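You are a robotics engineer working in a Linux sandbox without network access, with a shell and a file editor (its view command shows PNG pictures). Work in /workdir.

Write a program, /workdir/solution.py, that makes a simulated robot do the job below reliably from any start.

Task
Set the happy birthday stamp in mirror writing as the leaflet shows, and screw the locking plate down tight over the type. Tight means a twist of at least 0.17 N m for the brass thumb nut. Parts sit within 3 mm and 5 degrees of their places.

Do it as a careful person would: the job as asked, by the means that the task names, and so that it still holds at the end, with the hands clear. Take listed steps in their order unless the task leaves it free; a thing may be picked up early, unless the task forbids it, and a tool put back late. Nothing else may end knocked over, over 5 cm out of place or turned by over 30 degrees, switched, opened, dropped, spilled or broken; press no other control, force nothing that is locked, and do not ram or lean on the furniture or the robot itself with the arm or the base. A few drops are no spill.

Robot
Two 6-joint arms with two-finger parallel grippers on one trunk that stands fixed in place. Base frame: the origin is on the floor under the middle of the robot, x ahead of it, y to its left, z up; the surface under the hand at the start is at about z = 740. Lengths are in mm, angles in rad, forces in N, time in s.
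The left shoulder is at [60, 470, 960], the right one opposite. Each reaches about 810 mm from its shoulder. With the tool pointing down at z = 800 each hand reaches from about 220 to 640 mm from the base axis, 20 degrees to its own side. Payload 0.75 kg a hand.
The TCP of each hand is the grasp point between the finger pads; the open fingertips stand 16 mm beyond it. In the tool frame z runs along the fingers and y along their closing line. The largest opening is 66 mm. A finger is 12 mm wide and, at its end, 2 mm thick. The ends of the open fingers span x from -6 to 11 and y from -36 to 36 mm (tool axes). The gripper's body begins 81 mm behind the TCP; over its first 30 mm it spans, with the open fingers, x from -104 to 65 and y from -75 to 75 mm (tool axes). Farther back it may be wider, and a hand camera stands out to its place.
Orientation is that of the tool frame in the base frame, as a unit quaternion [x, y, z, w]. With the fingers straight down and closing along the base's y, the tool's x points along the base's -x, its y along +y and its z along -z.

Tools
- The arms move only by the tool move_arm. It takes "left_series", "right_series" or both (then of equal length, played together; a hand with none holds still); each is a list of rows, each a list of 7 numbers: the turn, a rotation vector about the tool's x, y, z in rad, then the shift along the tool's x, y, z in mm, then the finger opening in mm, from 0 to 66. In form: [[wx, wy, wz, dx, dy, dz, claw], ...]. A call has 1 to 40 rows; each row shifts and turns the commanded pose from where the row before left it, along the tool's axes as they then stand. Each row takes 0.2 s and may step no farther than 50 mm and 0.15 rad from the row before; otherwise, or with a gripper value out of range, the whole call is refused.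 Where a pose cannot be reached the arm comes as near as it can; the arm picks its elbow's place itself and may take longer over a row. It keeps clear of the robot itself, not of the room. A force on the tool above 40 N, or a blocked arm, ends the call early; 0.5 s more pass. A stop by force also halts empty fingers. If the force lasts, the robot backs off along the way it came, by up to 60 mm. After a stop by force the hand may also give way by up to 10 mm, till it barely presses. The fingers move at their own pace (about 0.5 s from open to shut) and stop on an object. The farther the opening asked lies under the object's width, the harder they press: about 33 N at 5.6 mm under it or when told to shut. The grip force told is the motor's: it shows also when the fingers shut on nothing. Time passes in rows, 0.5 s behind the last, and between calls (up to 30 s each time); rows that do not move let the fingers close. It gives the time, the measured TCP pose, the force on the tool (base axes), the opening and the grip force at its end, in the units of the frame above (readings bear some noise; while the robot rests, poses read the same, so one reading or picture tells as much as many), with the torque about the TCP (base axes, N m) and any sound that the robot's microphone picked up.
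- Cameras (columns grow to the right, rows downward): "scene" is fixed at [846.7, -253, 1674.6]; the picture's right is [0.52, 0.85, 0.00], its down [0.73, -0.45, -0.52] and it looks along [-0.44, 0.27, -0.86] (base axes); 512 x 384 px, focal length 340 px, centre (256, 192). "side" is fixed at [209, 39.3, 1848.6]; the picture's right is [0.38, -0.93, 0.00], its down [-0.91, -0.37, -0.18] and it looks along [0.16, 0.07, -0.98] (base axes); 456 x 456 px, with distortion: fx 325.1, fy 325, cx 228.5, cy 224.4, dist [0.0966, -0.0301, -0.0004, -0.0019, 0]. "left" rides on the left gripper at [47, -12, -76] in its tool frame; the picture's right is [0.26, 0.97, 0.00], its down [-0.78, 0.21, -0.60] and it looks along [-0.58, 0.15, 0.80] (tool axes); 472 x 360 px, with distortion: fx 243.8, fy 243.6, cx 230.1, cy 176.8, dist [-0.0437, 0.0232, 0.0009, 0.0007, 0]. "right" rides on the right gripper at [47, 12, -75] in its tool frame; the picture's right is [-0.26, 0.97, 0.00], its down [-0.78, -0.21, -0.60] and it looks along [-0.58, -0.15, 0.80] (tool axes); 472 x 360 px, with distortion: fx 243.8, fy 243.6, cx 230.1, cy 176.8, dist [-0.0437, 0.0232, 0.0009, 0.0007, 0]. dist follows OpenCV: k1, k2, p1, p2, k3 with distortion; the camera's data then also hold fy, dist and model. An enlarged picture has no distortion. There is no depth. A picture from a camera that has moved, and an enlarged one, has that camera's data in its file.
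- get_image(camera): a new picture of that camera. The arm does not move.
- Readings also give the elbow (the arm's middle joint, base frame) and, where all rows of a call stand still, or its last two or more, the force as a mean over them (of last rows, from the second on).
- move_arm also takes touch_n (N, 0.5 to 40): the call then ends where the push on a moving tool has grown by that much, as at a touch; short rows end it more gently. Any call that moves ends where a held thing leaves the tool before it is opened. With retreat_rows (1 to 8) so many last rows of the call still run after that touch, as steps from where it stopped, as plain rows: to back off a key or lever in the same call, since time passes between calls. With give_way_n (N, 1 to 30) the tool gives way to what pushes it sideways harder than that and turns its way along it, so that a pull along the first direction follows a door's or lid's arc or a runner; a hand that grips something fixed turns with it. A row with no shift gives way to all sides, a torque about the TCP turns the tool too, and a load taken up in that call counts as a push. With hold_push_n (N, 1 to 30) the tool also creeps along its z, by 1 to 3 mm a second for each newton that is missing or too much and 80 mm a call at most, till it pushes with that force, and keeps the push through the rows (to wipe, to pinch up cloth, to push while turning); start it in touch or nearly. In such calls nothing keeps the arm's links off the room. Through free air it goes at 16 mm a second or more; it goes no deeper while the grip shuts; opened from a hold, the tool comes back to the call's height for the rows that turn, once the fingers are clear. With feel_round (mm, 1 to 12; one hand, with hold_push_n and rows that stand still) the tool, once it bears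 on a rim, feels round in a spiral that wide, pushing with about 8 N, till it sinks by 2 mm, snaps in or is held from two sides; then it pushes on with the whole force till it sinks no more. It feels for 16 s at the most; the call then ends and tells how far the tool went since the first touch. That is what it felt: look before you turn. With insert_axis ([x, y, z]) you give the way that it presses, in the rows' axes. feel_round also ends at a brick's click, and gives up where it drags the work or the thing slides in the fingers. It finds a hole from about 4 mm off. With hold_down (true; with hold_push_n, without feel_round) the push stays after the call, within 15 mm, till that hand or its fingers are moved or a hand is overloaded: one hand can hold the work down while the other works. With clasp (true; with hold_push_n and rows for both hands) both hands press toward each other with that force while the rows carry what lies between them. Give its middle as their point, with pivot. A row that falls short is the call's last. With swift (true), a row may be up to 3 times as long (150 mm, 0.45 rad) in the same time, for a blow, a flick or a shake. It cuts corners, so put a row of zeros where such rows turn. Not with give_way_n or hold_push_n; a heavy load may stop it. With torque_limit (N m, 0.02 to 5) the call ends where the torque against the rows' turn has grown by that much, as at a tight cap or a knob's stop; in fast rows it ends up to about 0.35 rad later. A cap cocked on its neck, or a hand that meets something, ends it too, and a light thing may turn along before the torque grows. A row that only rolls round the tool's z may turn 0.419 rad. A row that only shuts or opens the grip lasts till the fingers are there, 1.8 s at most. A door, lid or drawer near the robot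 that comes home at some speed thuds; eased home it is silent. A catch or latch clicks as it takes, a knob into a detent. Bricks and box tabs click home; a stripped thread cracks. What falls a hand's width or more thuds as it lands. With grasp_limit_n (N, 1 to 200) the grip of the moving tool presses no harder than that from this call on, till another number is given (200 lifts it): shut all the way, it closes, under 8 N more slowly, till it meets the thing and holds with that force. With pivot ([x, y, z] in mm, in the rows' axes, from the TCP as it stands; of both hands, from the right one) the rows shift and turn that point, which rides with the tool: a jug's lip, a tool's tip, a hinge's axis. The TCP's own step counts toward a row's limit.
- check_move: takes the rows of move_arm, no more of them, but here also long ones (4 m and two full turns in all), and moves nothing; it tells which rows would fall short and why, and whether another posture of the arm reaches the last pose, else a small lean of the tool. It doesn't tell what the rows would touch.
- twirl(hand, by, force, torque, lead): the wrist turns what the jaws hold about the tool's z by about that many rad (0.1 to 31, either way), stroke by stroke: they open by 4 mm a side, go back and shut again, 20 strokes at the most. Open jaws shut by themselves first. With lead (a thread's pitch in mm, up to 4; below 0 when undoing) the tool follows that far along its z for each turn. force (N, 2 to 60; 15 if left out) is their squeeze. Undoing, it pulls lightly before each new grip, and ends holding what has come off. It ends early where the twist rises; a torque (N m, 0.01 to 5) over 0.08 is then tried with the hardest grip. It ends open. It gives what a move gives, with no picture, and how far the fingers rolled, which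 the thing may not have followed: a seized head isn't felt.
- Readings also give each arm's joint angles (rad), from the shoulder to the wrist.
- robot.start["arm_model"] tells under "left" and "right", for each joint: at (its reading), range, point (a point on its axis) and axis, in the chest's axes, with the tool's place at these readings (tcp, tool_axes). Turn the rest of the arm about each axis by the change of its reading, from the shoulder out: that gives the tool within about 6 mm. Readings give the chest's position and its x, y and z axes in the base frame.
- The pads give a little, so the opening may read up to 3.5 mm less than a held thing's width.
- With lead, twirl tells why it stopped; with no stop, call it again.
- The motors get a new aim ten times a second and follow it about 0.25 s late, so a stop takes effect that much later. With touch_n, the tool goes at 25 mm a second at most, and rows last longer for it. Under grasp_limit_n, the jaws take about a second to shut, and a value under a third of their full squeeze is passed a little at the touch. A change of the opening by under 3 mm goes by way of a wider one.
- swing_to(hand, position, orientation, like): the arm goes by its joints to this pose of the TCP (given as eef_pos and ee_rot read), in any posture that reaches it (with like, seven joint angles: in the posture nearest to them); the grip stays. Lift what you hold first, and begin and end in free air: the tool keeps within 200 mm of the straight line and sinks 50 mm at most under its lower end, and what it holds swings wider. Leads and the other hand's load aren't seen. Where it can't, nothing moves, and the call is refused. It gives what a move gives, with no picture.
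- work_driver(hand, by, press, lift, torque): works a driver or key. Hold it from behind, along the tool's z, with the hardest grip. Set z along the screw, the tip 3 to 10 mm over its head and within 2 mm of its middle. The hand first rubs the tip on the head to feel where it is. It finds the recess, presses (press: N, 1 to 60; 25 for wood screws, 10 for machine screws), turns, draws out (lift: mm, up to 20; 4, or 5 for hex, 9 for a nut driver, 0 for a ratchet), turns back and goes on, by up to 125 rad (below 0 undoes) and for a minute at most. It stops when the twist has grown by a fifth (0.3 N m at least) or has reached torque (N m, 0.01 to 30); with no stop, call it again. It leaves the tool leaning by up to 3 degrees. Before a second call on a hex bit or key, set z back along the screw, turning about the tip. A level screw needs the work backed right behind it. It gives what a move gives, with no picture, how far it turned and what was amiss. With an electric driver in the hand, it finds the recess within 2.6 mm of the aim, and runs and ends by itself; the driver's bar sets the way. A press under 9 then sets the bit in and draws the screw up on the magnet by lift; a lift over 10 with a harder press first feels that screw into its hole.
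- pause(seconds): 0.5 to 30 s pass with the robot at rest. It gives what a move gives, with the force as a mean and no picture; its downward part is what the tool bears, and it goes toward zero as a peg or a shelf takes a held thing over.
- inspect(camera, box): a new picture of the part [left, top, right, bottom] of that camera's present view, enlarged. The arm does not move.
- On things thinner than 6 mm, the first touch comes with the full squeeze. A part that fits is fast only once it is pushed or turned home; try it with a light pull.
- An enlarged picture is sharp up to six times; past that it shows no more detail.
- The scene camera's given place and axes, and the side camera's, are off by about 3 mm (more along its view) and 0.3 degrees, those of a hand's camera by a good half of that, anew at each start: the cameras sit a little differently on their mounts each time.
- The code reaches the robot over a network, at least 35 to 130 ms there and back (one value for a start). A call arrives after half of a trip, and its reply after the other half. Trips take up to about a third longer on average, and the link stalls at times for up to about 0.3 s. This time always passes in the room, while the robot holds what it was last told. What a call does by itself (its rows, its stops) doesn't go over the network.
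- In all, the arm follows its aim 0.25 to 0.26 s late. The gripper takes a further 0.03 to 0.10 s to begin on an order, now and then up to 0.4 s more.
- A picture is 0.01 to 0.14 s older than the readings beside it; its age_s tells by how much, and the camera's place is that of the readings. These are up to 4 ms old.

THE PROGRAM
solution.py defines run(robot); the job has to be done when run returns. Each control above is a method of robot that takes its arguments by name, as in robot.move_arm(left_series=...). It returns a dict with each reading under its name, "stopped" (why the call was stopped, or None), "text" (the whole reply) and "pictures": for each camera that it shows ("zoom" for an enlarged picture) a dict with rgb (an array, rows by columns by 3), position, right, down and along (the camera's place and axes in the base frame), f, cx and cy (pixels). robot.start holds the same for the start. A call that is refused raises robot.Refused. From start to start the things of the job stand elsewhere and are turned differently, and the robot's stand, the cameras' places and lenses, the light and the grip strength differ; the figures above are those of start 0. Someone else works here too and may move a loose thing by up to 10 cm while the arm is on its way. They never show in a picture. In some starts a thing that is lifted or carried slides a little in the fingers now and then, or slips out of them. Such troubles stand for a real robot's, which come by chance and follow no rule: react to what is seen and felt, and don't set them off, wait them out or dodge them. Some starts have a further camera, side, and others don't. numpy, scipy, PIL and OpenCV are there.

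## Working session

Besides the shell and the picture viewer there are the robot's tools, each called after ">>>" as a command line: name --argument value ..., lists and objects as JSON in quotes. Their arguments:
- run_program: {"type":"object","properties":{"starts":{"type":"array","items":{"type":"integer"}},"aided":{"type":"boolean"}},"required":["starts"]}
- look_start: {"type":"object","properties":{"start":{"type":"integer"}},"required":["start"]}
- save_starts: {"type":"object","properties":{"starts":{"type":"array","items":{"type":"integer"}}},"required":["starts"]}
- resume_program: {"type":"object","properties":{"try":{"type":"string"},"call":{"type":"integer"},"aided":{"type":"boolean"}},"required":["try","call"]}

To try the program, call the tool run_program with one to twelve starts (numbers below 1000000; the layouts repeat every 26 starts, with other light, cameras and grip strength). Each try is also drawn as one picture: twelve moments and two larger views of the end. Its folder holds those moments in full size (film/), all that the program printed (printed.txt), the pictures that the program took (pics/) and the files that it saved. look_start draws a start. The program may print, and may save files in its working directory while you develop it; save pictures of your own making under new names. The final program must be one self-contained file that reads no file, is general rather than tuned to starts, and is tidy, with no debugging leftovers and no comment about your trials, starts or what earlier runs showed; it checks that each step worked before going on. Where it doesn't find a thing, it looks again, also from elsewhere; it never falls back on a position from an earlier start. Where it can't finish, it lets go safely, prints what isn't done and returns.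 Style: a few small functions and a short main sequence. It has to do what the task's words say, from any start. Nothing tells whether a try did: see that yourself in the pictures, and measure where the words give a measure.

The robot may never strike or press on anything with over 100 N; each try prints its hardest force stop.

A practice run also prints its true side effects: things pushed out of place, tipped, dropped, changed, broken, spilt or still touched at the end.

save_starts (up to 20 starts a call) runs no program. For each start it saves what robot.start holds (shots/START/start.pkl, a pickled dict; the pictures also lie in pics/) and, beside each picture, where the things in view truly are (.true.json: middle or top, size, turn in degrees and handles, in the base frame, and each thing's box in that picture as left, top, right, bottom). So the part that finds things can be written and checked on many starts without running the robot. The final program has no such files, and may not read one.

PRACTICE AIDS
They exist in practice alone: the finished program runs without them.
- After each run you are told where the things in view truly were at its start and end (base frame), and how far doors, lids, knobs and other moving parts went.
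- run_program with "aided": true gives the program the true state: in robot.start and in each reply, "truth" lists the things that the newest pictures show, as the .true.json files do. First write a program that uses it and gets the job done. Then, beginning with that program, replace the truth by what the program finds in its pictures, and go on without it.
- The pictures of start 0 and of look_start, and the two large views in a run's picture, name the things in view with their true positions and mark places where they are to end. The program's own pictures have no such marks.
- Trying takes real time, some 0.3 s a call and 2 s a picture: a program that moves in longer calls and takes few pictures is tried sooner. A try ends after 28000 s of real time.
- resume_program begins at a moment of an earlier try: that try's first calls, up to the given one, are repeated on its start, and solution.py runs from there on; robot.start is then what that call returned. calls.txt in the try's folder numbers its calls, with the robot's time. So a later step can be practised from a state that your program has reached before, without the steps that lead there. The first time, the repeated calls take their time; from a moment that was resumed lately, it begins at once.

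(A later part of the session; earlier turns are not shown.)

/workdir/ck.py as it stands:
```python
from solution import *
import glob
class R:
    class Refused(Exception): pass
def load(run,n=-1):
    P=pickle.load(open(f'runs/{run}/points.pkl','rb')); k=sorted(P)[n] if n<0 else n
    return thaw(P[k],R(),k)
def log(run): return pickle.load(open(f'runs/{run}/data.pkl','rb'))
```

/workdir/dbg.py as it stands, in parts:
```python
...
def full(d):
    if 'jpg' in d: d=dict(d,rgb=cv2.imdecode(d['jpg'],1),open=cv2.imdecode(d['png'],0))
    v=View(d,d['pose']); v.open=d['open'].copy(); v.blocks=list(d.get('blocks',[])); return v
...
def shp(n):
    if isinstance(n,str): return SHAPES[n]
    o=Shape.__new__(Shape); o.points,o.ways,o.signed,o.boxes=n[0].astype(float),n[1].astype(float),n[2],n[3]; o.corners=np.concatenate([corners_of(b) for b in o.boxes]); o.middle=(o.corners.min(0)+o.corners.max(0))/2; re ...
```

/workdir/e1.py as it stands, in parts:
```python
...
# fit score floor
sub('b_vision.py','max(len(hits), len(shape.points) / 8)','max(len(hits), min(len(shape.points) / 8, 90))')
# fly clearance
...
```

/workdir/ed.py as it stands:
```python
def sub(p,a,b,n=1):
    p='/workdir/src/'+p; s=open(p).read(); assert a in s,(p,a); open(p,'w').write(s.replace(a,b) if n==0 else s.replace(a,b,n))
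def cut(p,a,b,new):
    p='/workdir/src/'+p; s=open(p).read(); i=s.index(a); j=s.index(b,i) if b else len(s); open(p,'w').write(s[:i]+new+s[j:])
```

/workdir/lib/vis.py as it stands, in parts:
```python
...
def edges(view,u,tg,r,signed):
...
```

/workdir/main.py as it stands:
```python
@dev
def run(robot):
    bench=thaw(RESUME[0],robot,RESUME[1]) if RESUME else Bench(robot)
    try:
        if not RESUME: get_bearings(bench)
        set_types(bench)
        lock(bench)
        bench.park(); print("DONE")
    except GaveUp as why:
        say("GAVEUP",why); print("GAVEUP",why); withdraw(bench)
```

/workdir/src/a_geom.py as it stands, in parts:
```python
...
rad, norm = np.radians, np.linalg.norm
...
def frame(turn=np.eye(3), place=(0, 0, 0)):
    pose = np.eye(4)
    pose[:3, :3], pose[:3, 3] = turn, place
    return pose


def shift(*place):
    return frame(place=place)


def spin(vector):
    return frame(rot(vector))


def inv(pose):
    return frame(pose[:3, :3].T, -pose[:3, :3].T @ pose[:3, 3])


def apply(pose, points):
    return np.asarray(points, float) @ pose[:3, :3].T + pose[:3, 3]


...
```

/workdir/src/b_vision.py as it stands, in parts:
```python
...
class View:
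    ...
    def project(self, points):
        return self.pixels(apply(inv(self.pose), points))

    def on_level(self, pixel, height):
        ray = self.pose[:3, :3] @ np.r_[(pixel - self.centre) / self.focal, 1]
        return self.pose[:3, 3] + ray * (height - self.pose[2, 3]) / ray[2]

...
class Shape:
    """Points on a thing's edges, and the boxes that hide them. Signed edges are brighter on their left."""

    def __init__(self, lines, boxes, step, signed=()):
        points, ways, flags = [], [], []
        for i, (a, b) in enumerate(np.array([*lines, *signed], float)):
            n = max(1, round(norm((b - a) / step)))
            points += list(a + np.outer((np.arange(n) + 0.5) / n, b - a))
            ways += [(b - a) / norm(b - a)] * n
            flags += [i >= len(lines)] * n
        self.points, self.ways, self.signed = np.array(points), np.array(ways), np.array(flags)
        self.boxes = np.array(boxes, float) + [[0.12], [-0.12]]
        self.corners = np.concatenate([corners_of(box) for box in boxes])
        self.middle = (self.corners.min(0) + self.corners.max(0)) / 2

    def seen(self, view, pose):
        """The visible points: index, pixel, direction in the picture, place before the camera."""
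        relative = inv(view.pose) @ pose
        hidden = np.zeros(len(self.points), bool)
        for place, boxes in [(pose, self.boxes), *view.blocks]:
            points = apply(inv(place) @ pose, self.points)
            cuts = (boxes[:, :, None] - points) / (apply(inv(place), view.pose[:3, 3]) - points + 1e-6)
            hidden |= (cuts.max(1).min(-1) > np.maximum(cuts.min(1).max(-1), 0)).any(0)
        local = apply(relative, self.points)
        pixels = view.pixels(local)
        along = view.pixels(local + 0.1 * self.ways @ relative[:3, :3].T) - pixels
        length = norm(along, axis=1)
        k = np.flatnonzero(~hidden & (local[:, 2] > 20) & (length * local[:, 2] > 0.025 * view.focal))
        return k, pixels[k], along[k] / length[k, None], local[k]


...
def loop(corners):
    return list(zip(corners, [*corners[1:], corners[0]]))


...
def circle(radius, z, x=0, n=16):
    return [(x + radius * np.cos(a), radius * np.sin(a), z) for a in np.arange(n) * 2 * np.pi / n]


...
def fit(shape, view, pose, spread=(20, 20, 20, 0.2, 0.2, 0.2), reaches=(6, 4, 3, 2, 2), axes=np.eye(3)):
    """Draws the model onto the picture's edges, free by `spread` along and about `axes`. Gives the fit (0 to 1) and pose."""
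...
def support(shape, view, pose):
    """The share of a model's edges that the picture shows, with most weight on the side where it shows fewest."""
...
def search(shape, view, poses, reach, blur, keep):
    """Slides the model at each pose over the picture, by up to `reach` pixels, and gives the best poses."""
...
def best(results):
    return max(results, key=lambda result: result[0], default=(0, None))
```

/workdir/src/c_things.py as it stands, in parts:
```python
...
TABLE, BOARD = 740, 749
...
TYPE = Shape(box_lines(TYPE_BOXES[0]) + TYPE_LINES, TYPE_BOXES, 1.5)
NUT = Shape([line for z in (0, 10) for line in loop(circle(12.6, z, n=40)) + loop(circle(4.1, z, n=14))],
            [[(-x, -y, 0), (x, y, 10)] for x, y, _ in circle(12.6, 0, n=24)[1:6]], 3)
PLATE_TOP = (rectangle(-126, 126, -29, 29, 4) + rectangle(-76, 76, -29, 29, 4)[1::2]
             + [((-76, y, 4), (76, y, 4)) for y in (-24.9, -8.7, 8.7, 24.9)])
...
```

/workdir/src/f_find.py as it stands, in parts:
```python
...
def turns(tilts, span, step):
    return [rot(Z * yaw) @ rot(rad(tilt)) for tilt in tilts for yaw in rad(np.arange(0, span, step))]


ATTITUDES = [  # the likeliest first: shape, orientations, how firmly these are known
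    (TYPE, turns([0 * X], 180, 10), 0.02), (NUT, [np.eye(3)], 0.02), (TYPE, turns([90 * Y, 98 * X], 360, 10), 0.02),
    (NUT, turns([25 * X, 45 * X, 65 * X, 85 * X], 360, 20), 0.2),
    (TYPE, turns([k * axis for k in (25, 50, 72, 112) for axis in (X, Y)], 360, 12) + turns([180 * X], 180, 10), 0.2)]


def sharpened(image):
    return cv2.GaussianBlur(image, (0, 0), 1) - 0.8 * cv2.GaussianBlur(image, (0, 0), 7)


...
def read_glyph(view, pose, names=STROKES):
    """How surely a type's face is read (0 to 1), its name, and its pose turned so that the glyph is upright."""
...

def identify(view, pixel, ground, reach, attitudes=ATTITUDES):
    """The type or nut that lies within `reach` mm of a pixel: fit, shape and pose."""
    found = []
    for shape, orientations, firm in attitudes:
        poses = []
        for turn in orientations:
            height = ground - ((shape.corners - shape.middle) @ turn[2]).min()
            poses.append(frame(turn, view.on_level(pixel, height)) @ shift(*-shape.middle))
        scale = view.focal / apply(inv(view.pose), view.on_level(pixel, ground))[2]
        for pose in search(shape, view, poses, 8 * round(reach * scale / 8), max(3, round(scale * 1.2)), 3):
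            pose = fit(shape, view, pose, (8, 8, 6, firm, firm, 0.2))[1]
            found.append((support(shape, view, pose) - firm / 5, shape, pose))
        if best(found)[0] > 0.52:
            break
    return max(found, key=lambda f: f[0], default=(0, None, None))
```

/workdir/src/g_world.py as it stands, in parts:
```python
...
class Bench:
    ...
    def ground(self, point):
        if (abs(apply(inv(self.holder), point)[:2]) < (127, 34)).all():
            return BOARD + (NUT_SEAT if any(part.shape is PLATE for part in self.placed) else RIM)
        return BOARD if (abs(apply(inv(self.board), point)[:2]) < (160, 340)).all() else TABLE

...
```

```bash
cd /workdir
cat > e4.py <<'EOF'
from ed import *
# round shapes
sub('b_vision.py','''    """Points on a thing's edges, and the boxes that hide them. Signed edges are brighter on their left."""

    def __init__(self, lines, boxes, step, signed=()):
''','''    """Points on a thing's edges, and the boxes that hide them.

    Signed edges are brighter on their left. On a round thing, the upright lines show only as its outline.
    """

    def __init__(self, lines, boxes, step, signed=(), is_round=False):
''')
sub('b_vision.py','''        self.boxes = np.array(boxes, float)''','''        self.outline = np.flatnonzero(is_round & (self.ways[:, 2] > 0.9))
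        self.boxes = np.array(boxes, float)''')
sub('b_vision.py','''        local = apply(relative, self.points)
''','''        outward = self.points[self.outline, :2]
        sight = inv(relative)[:2, 3] - outward
        hidden[self.outline] |= abs((sight * outward).sum(1)) > 0.135 * norm(sight, axis=1) * norm(outward, axis=1)
        local = apply(relative, self.points)
''')
cut('c_things.py','NUT = Shape','PLATE_TOP','''NUT_PARTS = [(6.8, 0, 4), (12, 4, 14)]        # hub and disc: radius, bottom, top
NUT = Shape([line for radius, z in [(3.9, 0), (6.8, 0), (12, 4), (12, 14), (3.9, 14)] for line in loop(circle(radius, z, n=int(3.4 * radius)))]
            + [line for radius, low, high in NUT_PARTS for line in zip(circle(radius, low, n=24), circle(radius, high, n=24))],
            [[(-x, -y, low), (x, y, high)] for radius, low, high in NUT_PARTS for x, y, _ in circle(radius, 0, n=24)[1:6]], 2.5, is_round=True)
''')
cut('f_find.py','ATTITUDES = [','def sharpened','''ATTITUDES = [  # the likeliest first: shape, orientations, how firmly these are known
    (TYPE, turns([0 * X], 180, 10), 0.02), (NUT, turns([0 * X, 180 * X], 1, 1), 0.02), (TYPE, turns([90 * Y, 98 * X], 360, 10), 0.02),
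    (NUT, turns([90 * X], 360, 10), 0.02), (NUT, turns([k * X for k in (25, 50, 70, 120, 150)], 360, 20), 0.2),
    (TYPE, turns([k * axis for k in (25, 50, 72) for axis in (X, Y)], 360, 12), 0.2),
    (TYPE, turns([k * axis for k in (115, 135, 157) for axis in (X, Y)], 360, 12) + turns([180 * X], 180, 10), 0.2)]


''')
cut('f_find.py','def identify',None,'''def likeness(shape, view, pose):
    """How surely a picture shows a type or nut at a pose. A face that can be read counts as much as clear edges."""
    score = support(shape, view, pose)
    if shape is TYPE and score > 0.15 and read_glyph(view, pose)[0] > 0.62:
        return max(score, 0.4 + score / 2)
    return score + 0.05 * (shape is NUT and pose[2, 2] < -0.9)


def identify(view, pixel, ground):
    """What may lie near a pixel, the best first: fit, shape and pose."""
    found, scale = [], view.focal / apply(inv(view.pose), view.on_level(pixel, ground))[2]
    for shape, orientations, firm in ATTITUDES:
        heights = [ground - ((shape.corners - shape.middle) @ turn[2]).min() for turn in orientations]
        poses = [frame(turn, view.on_level(pixel, height)) @ shift(*-shape.middle) for turn, height in zip(orientations, heights)]
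        for pose in search(shape, view, poses, 8 * round(18 * scale / 8), max(3, round(scale * 1.2)), 3):
            pose = fit(shape, view, pose, (8, 8, 6, firm, firm, 0.2))[1]
            found.append((likeness(shape, view, pose) - firm / 4, shape, pose))
        if best(found)[0] > 0.52 and firm < 0.1:
            break
    return sorted(found, key=lambda f: -f[0])


def cross_check(shape, pose, view, witness, ground):
    """Shifts a thing along its line of sight, but not into the `ground`, till a second picture agrees. Gives fit and pose."""
    ray = view.pose[:3, 3] - pose[:3, 3]
    poses = [shift(*ray / ray[2] * up) @ pose for up in range(-24, 41, 2)]
    poses = [pose for pose in poses if all(corner[2] > ground(corner) - 7 for corner in apply(pose, shape.corners))]
    found = []
    for pose in search(shape, witness, poses, 6, 3, 2):
        for picture in (witness, view, witness):
            pose = fit(shape, picture, pose, (1.5, 1.5, 1.5, 0.06, 0.06, 0.06), (4, 3, 2))[1]
        pose = fit(shape, view, pose, (1, 1, 1, 0.02, 0.02, 0.02), (3, 2))[1]
        scores = [likeness(shape, p, fit(shape, p, pose, (1, 1, 1, 0.01, 0.01, 0.01), (3, 2))[1]) for p in (view, witness)]
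        found.append(((min(scores) + np.mean(scores)) / 2, pose))
    return best(found)
''')
sub('../dbg.py','o=Shape.__new__(Shape);','o=Shape.__new__(Shape); o.outline=np.zeros(0,int);')
EOF
python e4.py; ./mk.sh; cat > an41.py <<'EOF'
from ck import *
import time
out={}
for run in ('031_start1','031_start15','031_start7','030_start19','030_start7'):
    for i,l in enumerate(log(run)):
        if l[0] in('hover','nut','observe','lifted'):
            for n,p in l[2]:
                if n=='NUT' and p[2,2]>.97:
                    v=full(l[1]); u=v.project(p[:3,3])
                    if (u>40).all() and (u<v.size-40).all() and (l[0]!='observe' or i<42) and (l[0] in('observe',) or l[0]=='lifted' or l[3]>.5):
                        if l[0] in('nut','observe'): v.open[3:-3,3:-3]=1
                        c=v.pose[:3,3]; top=apply(p,10*Z); q=shift(*(c-top)*(1-12/12.6))@p@shift(0,0,-4)
                        s,q=fit(NUT,v,q,(5,5,9,.01,.01,.01),(3,2,2,2))
                        f=fit(NUT,v,q@shift(0,0,18)@spin(X*np.pi),(5,5,9,.01,.01,.01),(3,2,2,2))[1]
                        out.setdefault(l[0],[]).append([s,support(NUT,v,q),support(NUT,v,f),(inv(l[2][1][1])@q)[2,3] if l[0]=='nut' else q[2,3]])
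for k,a in out.items():
    a=np.array(a); a=a[a[:,1]>.3]; print(k,len(a),a.mean(0),'margin',np.percentile(a[:,1]-a[:,2],[0,10,50]))
# leaning I and on-edge nut
b=load('031_start12'); L=log('031_start12')
for i,j in ((167,168),(170,171),(167,164),(124,123)):
    v,w=full(L[i][1]),full(L[j][1]); v.open[3:-3,3:-3]=1; b.holder=L[164][2][0][1]
    P=np.array([421,-99,766.]) if i>130 else np.array([332,-258,766.]); t=time.time()
    F=identify(v,v.project(P),BOARD); t1=time.time()-t
    show=lambda s,sh,p:f"{s:.2f}{SNAME[sh][0]} tilt{np.degrees(np.arccos(p[2,2])):.0f} {(apply(p,sh.middle)-P).round()}"
    print(i,L[j][0],[show(*f) for f in F[:4]])
    G=sorted([(*cross_check(sh,p,v,w,b.ground),sh) for s,sh,p in F[:6]],key=lambda g:-g[0]); print('   x',[show(s,sh,p) for s,p,sh in G[:3] if p is not None],round(t1,1),round(time.time()-t,1))
L=log('031_start7'); v=full(L[270][1]); v.open[3:-3,3:-3]=1; P=np.array([367,-182,761.]); print([show(*f) for f in identify(v,v.project(P),BOARD)[:4]])
EOF
python an41.py
```

```text
observe 10 [  0.82   0.75   0.49 747.59] margin [0.22 0.24 0.26]
hover 22 [  0.71   0.65   0.45 748.19] margin [0.11 0.14 0.21]
lifted 14 [  0.6    0.42   0.29 785.52] margin [0.08 0.1  0.13]
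nut 91 [ 0.65  0.58  0.41 27.29] margin [0.09 0.13 0.17]
167 hover ['0.38T tilt1 [9. 7. 5.]', '0.38T tilt1 [9. 7. 6.]', '0.35T tilt26 [ 4. -0.  6.]', '0.35T tilt90 [ 4. -1. -7.]']
   x ['0.34T tilt174 [ 1. -5. -8.]', '0.28T tilt26 [ 4. -0.  5.]', '0.28T tilt141 [4. 0. 2.]'] 3.2 5.6
170 hover ['0.42T tilt131 [4. 1. 1.]', '0.39T tilt2 [ 9.  7. -1.]', '0.37T tilt26 [ 3. -0.  6.]', '0.36T tilt1 [9. 7. 5.]']
   x ['0.32T tilt99 [5. 0. 3.]', '0.31T tilt129 [5. 1. 1.]', '0.31T tilt27 [ 2. -3.  6.]'] 2.5 4.5
167 above ['0.38T tilt1 [9. 7. 5.]', '0.38T tilt1 [9. 7. 6.]', '0.35T tilt26 [ 4. -0.  6.]', '0.35T tilt90 [ 4. -1. -7.]']
   x ['0.21T tilt140 [5. 2. 9.]', '0.17T tilt2 [ 8.  6. 20.]', '0.16T tilt29 [ 4. -0. -1.]'] 2.7 4.9
124 hover ['0.59T tilt0 [-1.  0. -1.]', '0.58T tilt0 [-1. -0.  1.]', '0.58T tilt0 [-0. -0. -2.]']
   x ['0.59T tilt1 [-0. -1.  0.]', '0.58T tilt1 [-1. -1. -1.]', '0.24T tilt2 [-0. -4. -4.]'] 0.5 2.0
['0.56N tilt89 [ 2. -3.  0.]', '0.55N tilt89 [ 2. -3.  0.]', '0.40N tilt91 [ 6. -3.  1.]', '0.39T tilt90 [  3.  -1. -11.]']
```

```bash
cd /workdir && wc -l src/*.py dbg.py main.py && cat src/a_geom.py src/b_vision.py
```

```text
   55 src/a_geom.py
  266 src/b_vision.py
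   61 src/c_things.py
  195 src/d_arm.py
   83 src/e_calib.py
   78 src/f_find.py
  207 src/g_world.py
  158 src/h_plan.py
  408 src/i_skills.py
  222 src/j_main.py
   55 dbg.py
   10 main.py
 1798 total
import contextlib
import itertools

import cv2
import numpy as np
from scipy.optimize import least_squares
from scipy.spatial.transform import Rotation

X, Y, Z = np.eye(3)
DOWN = np.diag([-1.0, 1.0, -1.0])
rad, norm = np.radians, np.linalg.norm


# ---------------------------------------------------------------- poses (4 x 4, mm)

def rot(vector):
    return cv2.Rodrigues(np.asarray(vector, float))[0]


def frame(turn=np.eye(3), place=(0, 0, 0)):
    pose = np.eye(4)
    pose[:3, :3], pose[:3, 3] = turn, place
    return pose


def shift(*place):
    return frame(place=place)


def spin(vector):
    return frame(rot(vector))


def inv(pose):
    return frame(pose[:3, :3].T, -pose[:3, :3].T @ pose[:3, 3])


def apply(pose, points):
    return np.asarray(points, float) @ pose[:3, :3].T + pose[:3, 3]


def twist(step):
    return frame(rot(step[3:]), step[:3])


def untwist(pose):
    turn = pose[:3, :3]
    sine = (turn - turn.T)[[2, 0, 1], [1, 2, 0]] / 2
    angle = np.arctan2(norm(sine), (np.trace(turn) - 1) / 2)
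    vector = sine / np.sinc(angle / np.pi) if angle < 3 else cv2.Rodrigues(turn.copy())[0].ravel()
    return np.r_[pose[:3, 3], vector]


def heading(pose):
    return np.arctan2(pose[1, 0], pose[0, 0])


# ---------------------------------------------------------------- pictures and wire models

TONES = np.array([[0.33, 0.34, 0.33], [1, -1, 0], [0.35, 0.35, -0.7]], "f4")
FINGER = [[(x, y, z) for x, z, inner, outer in part for y in (inner, outer)] for part in (
    [(-4.5, 16.5, 0, 3), (8.3, 15, 0, 3), (26, -47, 6, 21), (-14, -60, 5, 21)],
    [(22, -45, 7, 21), (30, -52, 8, 23), (34, -60, 9, 23), (30, -68, 9, 23), (-14, -68, 8, 23), (-14, -50, 7, 21)])]


def camera_pose(picture):
    axes = np.array([picture[k] for k in ("right", "down", "along")], float).T
    left, _, right = np.linalg.svd(axes)
    return frame(left @ right, picture["position"])


def zoom_box(picture, pose, point, zoom):
    """The part of a camera's picture that shows a point enlarged."""
    size, local = np.array(picture["rgb"].shape[1::-1]), apply(inv(pose), point)
    half = size / np.clip(zoom, 1, 6) / 2
    middle = np.clip([picture["cx"], picture["cy"]] + picture["f"] * local[:2] / local[2], half, size - half)
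    return [round(v) for v in np.r_[middle - half, middle + half]]


def sample(image, pixels, how=cv2.INTER_LINEAR):
    shape = pixels.shape[:-1]
    grid = pixels.reshape(shape[0], -1, 2).astype("f4")
    return cv2.remap(image, grid, None, how).reshape(shape + image.shape[2:])


class View:
    """An undistorted picture, its camera's pose, its gradients and where nothing blocks the sight."""

    def __init__(self, picture, pose):
        self.rgb, self.pose, self.focal = picture["rgb"], pose, picture["f"]
        self.centre = np.array([picture["cx"], picture["cy"]])
        self.size = np.array(self.rgb.shape[1::-1])
        tone = self.rgb.astype("f4") @ TONES.T
        level = cv2.GaussianBlur(tone[..., 0], (0, 0), 3)[..., None] + 12
        self.gx, self.gy = (cv2.Scharr(tone, -1, *d, scale=1 / 32) / level for d in ((1, 0), (0, 1)))
        self.open = np.pad(np.ones(self.size[::-1] - 6, "u1"), 3)
        self.fields, self.blocks = {}, []

    def pixels(self, local):
        return self.centre + self.focal * local[..., :2] / np.maximum(local[..., 2:], 1)

    def project(self, points):
        return self.pixels(apply(inv(self.pose), points))

    def on_level(self, pixel, height):
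        ray = self.pose[:3, :3] @ np.r_[(pixel - self.centre) / self.focal, 1]
        return self.pose[:3, 3] + ray * (height - self.pose[2, 3]) / ray[2]

    def clear(self, pixels):
        return sample(self.open, pixels[:, None], cv2.INTER_NEAREST)[:, 0] > 0

    def hide(self, points, hidden=True):
        cv2.fillConvexPoly(self.open, cv2.convexHull(self.project(points).astype("i4")), int(not hidden))

    def cover(self, shape, pose, margin):
        """Masks a thing."""
        for box in shape.boxes:
            self.hide(apply(pose, corners_of(box + [[-margin], [margin]])))
        self.fields = {}

    def from_above(self, middle, half, scale):
        """The picture redrawn square to the table, round a point, at `scale` pixels a millimetre."""
        size, pose = int(2 * half * scale), frame(np.diag([1.0, -1, -1]), self.pose[:3, 3])
        local = apply(inv(pose), middle)
        focal, centre = scale * local[2], size / 2 - scale * local[:2]
        rays = np.dstack([*np.meshgrid(np.arange(size) - centre[0], np.arange(size) - centre[1]), np.full((size, size), focal)])
        pixels = self.pixels(rays @ pose[:3, :3] @ self.pose[:3, :3])
        view = View({"rgb": sample(self.rgb, pixels), "f": focal, "cx": centre[0], "cy": centre[1]}, pose)
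        view.open &= sample(self.open, pixels, cv2.INTER_NEAREST)
        return view

    def spots(self, scale):
        """Pixels with sharp edges of several directions round them; `scale` is in pixels a millimetre."""
        xx, xy, yy = (self.gx ** 2).sum(2), (self.gx * self.gy).sum(2), (self.gy ** 2).sum(2)
        sharp = np.maximum((xx + yy) ** 0.5 - cv2.GaussianBlur((xx + yy) ** 0.5, (0, 0), 2.5), 0)
        weight = self.open * sharp ** 2 / (sharp ** 2 + 0.012 ** 2) / (xx + yy + 1e-9)
        xx, xy, yy = (cv2.GaussianBlur(weight * t, (0, 0), 6.5 * scale) for t in (xx, xy, yy))
        corner = (xx + yy) / 2 - np.hypot((xx - yy) / 2, xy)
        peaks = np.argwhere((corner == cv2.dilate(corner, np.ones((2 * int(8 * scale) + 1,) * 2))) & (corner > 0.045))
        return peaks[np.argsort(-corner[tuple(peaks.T)]), ::-1]

    def field(self, blur, border):
        """How near each pixel is to an edge of each of twelve directions."""
        if (blur, border) not in self.fields:
            a, b = (self.gx ** 2 - self.gy ** 2).sum(2), 2 * (self.gx * self.gy).sum(2)
            strength, angle = np.hypot(a, b) ** 0.5, np.arctan2(b, a) / 2
            grid = np.dstack(np.meshgrid(*map(np.arange, self.size)))
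            step = np.dstack([np.cos(angle), np.sin(angle)])
            ridge = (strength >= sample(strength, grid + step)) & (strength >= sample(strength, grid - step))
            edge = ridge * self.open * strength ** 2 / (strength ** 2 + 0.02 ** 2)
            block = np.ones((2 * int(blur / 1.5) + 1,) * 2)
            layers = [edge * np.maximum(np.cos(2 * angle - k * np.pi / 6), 0) ** 3 for k in range(12)]
            layers = np.array([cv2.GaussianBlur(cv2.dilate(e.astype("f4"), block), (0, 0), blur / 2) for e in layers])
            self.fields[blur, border] = np.pad(layers - layers.mean(0), ((0,), (border,), (border,)))
        return self.fields[blur, border]


class Shape:
    """Points on a thing's edges, and the boxes that hide them.

    Signed edges are brighter on their left. On a round thing, the upright lines show only as its outline.
    """

    def __init__(self, lines, boxes, step, signed=(), is_round=False):
        points, ways, flags = [], [], []
        for i, (a, b) in enumerate(np.array([*lines, *signed], float)):
            n = max(1, round(norm((b - a) / step)))
            points += list(a + np.outer((np.arange(n) + 0.5) / n, b - a))
            ways += [(b - a) / norm(b - a)] * n
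            flags += [i >= len(lines)] * n
        self.points, self.ways, self.signed = np.array(points), np.array(ways), np.array(flags)
        self.outline = np.flatnonzero(is_round & (self.ways[:, 2] > 0.9))
        self.boxes = np.array(boxes, float) + [[0.12], [-0.12]]
        self.corners = np.concatenate([corners_of(box) for box in boxes])
        self.middle = (self.corners.min(0) + self.corners.max(0)) / 2

    def seen(self, view, pose):
        """The visible points: index, pixel, direction in the picture, place before the camera."""
        relative = inv(view.pose) @ pose
        hidden = np.zeros(len(self.points), bool)
        for place, boxes in [(pose, self.boxes), *view.blocks]:
            points = apply(inv(place) @ pose, self.points)
            cuts = (boxes[:, :, None] - points) / (apply(inv(place), view.pose[:3, 3]) - points + 1e-6)
            hidden |= (cuts.max(1).min(-1) > np.maximum(cuts.min(1).max(-1), 0)).any(0)
        outward = self.points[self.outline, :2]
        sight = inv(relative)[:2, 3] - outward
        hidden[self.outline] |= abs((sight * outward).sum(1)) > 0.135 * norm(sight, axis=1) * norm(outward, axis=1)
        local = apply(relative, self.points)
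        pixels = view.pixels(local)
        along = view.pixels(local + 0.1 * self.ways @ relative[:3, :3].T) - pixels
        length = norm(along, axis=1)
        k = np.flatnonzero(~hidden & (local[:, 2] > 20) & (length * local[:, 2] > 0.025 * view.focal))
        return k, pixels[k], along[k] / length[k, None], local[k]


def corners_of(box):
    return np.array(list(itertools.product(*zip(*box))), float)


def box_lines(box):
    corners = corners_of(box)
    return [(corners[i], corners[i | bit]) for i in range(8) for bit in (1, 2, 4) if not i & bit]


def loop(corners):
    return list(zip(corners, [*corners[1:], corners[0]]))


def rectangle(x0, x1, y0, y1, z):
    return loop([(x0, y0, z), (x1, y0, z), (x1, y1, z), (x0, y1, z)])


def circle(radius, z, x=0, n=16):
    return [(x + radius * np.cos(a), radius * np.sin(a), z) for a in np.arange(n) * 2 * np.pi / n]


def nearest_edges(view, pixels, along, reach, signed):
    """For each model point: the normal, the distance along it to a fitting edge, and that edge's quality."""
    normal, steps = along[:, ::-1] * [-1, 1], np.arange(-reach - 1, reach + 1.01, 0.5)
    grid = (pixels[:, None, None] + normal[:, None, None] * steps[:, None, None]
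            + along[:, None, None] * np.array([[-2.0], [0], [2]]))
    gx, gy = (sum(np.moveaxis(sample(g, grid), 2, 0)) / 3 for g in (view.gx, view.gy))
    nx, ny = normal[:, 0, None, None], normal[:, 1, None, None]
    across = gx * nx + gy * ny
    strength = norm(across, axis=2) * ~(signed[:, None] & (across[..., 0] > 0))
    middle = strength[:, 1:-1]
    quality = np.maximum(middle - 2 * norm(gx * ny - gy * nx, axis=2)[:, 1:-1], 0)
    quality = quality / (quality + 0.02) * (middle >= strength[:, :-2]) * (middle > strength[:, 2:])
    quality *= sample(view.open, grid[:, 1:-1, 1], cv2.INTER_NEAREST)
    i, j = np.arange(len(pixels)), np.argmax(quality * np.exp(-0.5 * (steps[1:-1] / (0.6 * reach)) ** 2), 1)
    a, b, c = strength[i, j], strength[i, j + 1], strength[i, j + 2]
    return normal, steps[j + 1] + np.clip(0.25 * (a - c) / np.minimum(a - 2 * b + c, -1e-6), -0.5, 0.5), quality[i, j]


def measure(shape, view, pose, reach):
    k, pixels, along, local = shape.seen(view, pose)
    clear = view.clear(pixels) if len(k) else []
    if not any(clear):
        return np.zeros((0, 6)), np.zeros(0), np.zeros(0), k[:0]
    k, local = k[clear], local[clear]
    normal, gap, quality = nearest_edges(view, pixels[clear], along[clear], reach, shape.signed[k])
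    slope = np.c_[normal, -(normal * local[:, :2]).sum(1) / local[:, 2]] * view.focal / local[:, 2:]
    slope = slope @ view.pose[:3, :3].T @ pose[:3, :3]
    return np.c_[slope, np.cross(shape.points[k], slope)], gap, quality, k


def fit(shape, view, pose, spread=(20, 20, 20, 0.2, 0.2, 0.2), reaches=(6, 4, 3, 2, 2), axes=np.eye(3)):
    """Draws the model onto the picture's edges, free by `spread` along and about `axes`. Gives the fit (0 to 1) and pose."""
    root = np.kron(np.eye(2), axes.T @ pose[:3, :3]) / np.array(spread)[:, None]
    first, prior = pose, root.T @ root
    for reach in reaches:
        slopes, gaps, quality, _ = measure(shape, view, pose, reach)
        pull, step = prior @ untwist(inv(first) @ pose), np.zeros(6)
        for _ in range(3):
            weighted = slopes.T * quality / (1 + ((gaps - slopes @ step) / (0.35 * reach)) ** 2) * 2 / reach ** 2
            step = np.linalg.solve(weighted @ slopes + prior, weighted @ gaps - pull)
        pose = pose @ twist(step)
    hits = quality * np.exp(-0.5 * ((gaps - slopes @ step) / (0.4 * reaches[-1])) ** 2)
    return hits.sum() / max(len(hits), min(len(shape.points) / 8, 90)), pose


def support(shape, view, pose):
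    """The share of a model's edges that the picture shows, with most weight on the side where it shows fewest."""
    k, pixels, along, _ = shape.seen(view, pose)
    if len(k) < 20:
        return 0
    normal, gaps, quality = nearest_edges(view, pixels, along, 2, shape.signed[k])
    outward = normal * np.sign((normal * (pixels - view.project(apply(pose, shape.middle)))).sum(1))[:, None]
    sides = np.maximum(outward @ np.array(circle(1, 0, n=12))[:, :2].T, 0) ** 2
    shares = quality * np.exp(-0.5 * (gaps / 0.8) ** 2) @ sides / (np.where(view.clear(pixels), 1, 0.6) @ sides + 0.01 * len(k))
    return (shares.min() + np.median(shares)) / 2 * (sides.mean(0).min() > 0.03)


def evidence(shape, view, pose):
    """How much the picture speaks for a pose: edges that it shows count for it, missing ones against."""
    _, gaps, quality, _ = measure(shape, view, pose, 2)
    return (quality * np.exp(-0.5 * (gaps / 0.9) ** 2) - 0.3).sum()


def layers(along):
    return np.round(np.arctan2(along[:, 1], along[:, 0]) * 12 / np.pi + 6).astype(int) % 12


def glide(shape, view, poses, length, width, step, keep):
    """Shifts the model at each pose within its plane, lengthwise and sideways, and gives the best distinct poses."""
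    grid = np.mgrid[-length:length + 0.1:step, -width:width + 0.1:step].reshape(2, -1).T
    field, found, kept = view.field(3, 1), [], []
    for pose in poses:
        k, _, along, local = shape.seen(view, pose)
        pixels = view.pixels(local.astype("f4") + (grid @ pose[:3, :2].T @ view.pose[:3, :3]).astype("f4")[:, None])
        column, row = np.moveaxis(np.clip(pixels + 1.5, 0, view.size + 1).astype(int), -1, 0)
        scores = field[layers(along), row, column].sum(1)
        found += [(scores[i], pose @ shift(*grid[i], 0)) for i in np.argsort(-scores)[:40]]
    for _, pose in sorted(found, key=lambda f: -f[0]):
        if len(kept) < keep and all(norm(pose[:3, 3] - other[:3, 3]) > 2.2 * step for other in kept):
            kept.append(pose)
    return kept


def search(shape, view, poses, reach, blur, keep):
    """Slides the model at each pose over the picture, by up to `reach` pixels, and gives the best poses."""
    stride = max(1, int(blur / 1.4))
    reach = stride * int(np.ceil(reach / stride))
    field = view.field(blur, 2 * reach + 1)
    windows = np.lib.stride_tricks.sliding_window_view(field, (2 * reach + 1,) * 2, (1, 2))[..., ::stride, ::stride]
    found = []
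    for pose in poses:
        k, pixels, along, local = shape.seen(view, pose)
        near = ((pixels > -reach) & (pixels < view.size + reach - 1)).all(1)
        if near.sum() < 10:
            continue
        column, row = np.round(pixels[near]).astype(int).T + reach + 1
        scores = windows[layers(along[near]), row, column].sum(0) / len(k)
        middle = local[near].mean(0)
        slide = np.array(np.unravel_index(scores.argmax(), scores.shape))[::-1] * stride - reach
        found.append((scores.max(), shift(*view.pose[:3, :2] @ slide * middle[2] / view.focal) @ pose))
    return [pose for _, pose in sorted(found, key=lambda f: -f[0])[:keep]]


def best(results):
    return max(results, key=lambda result: result[0], default=(0, None))
```

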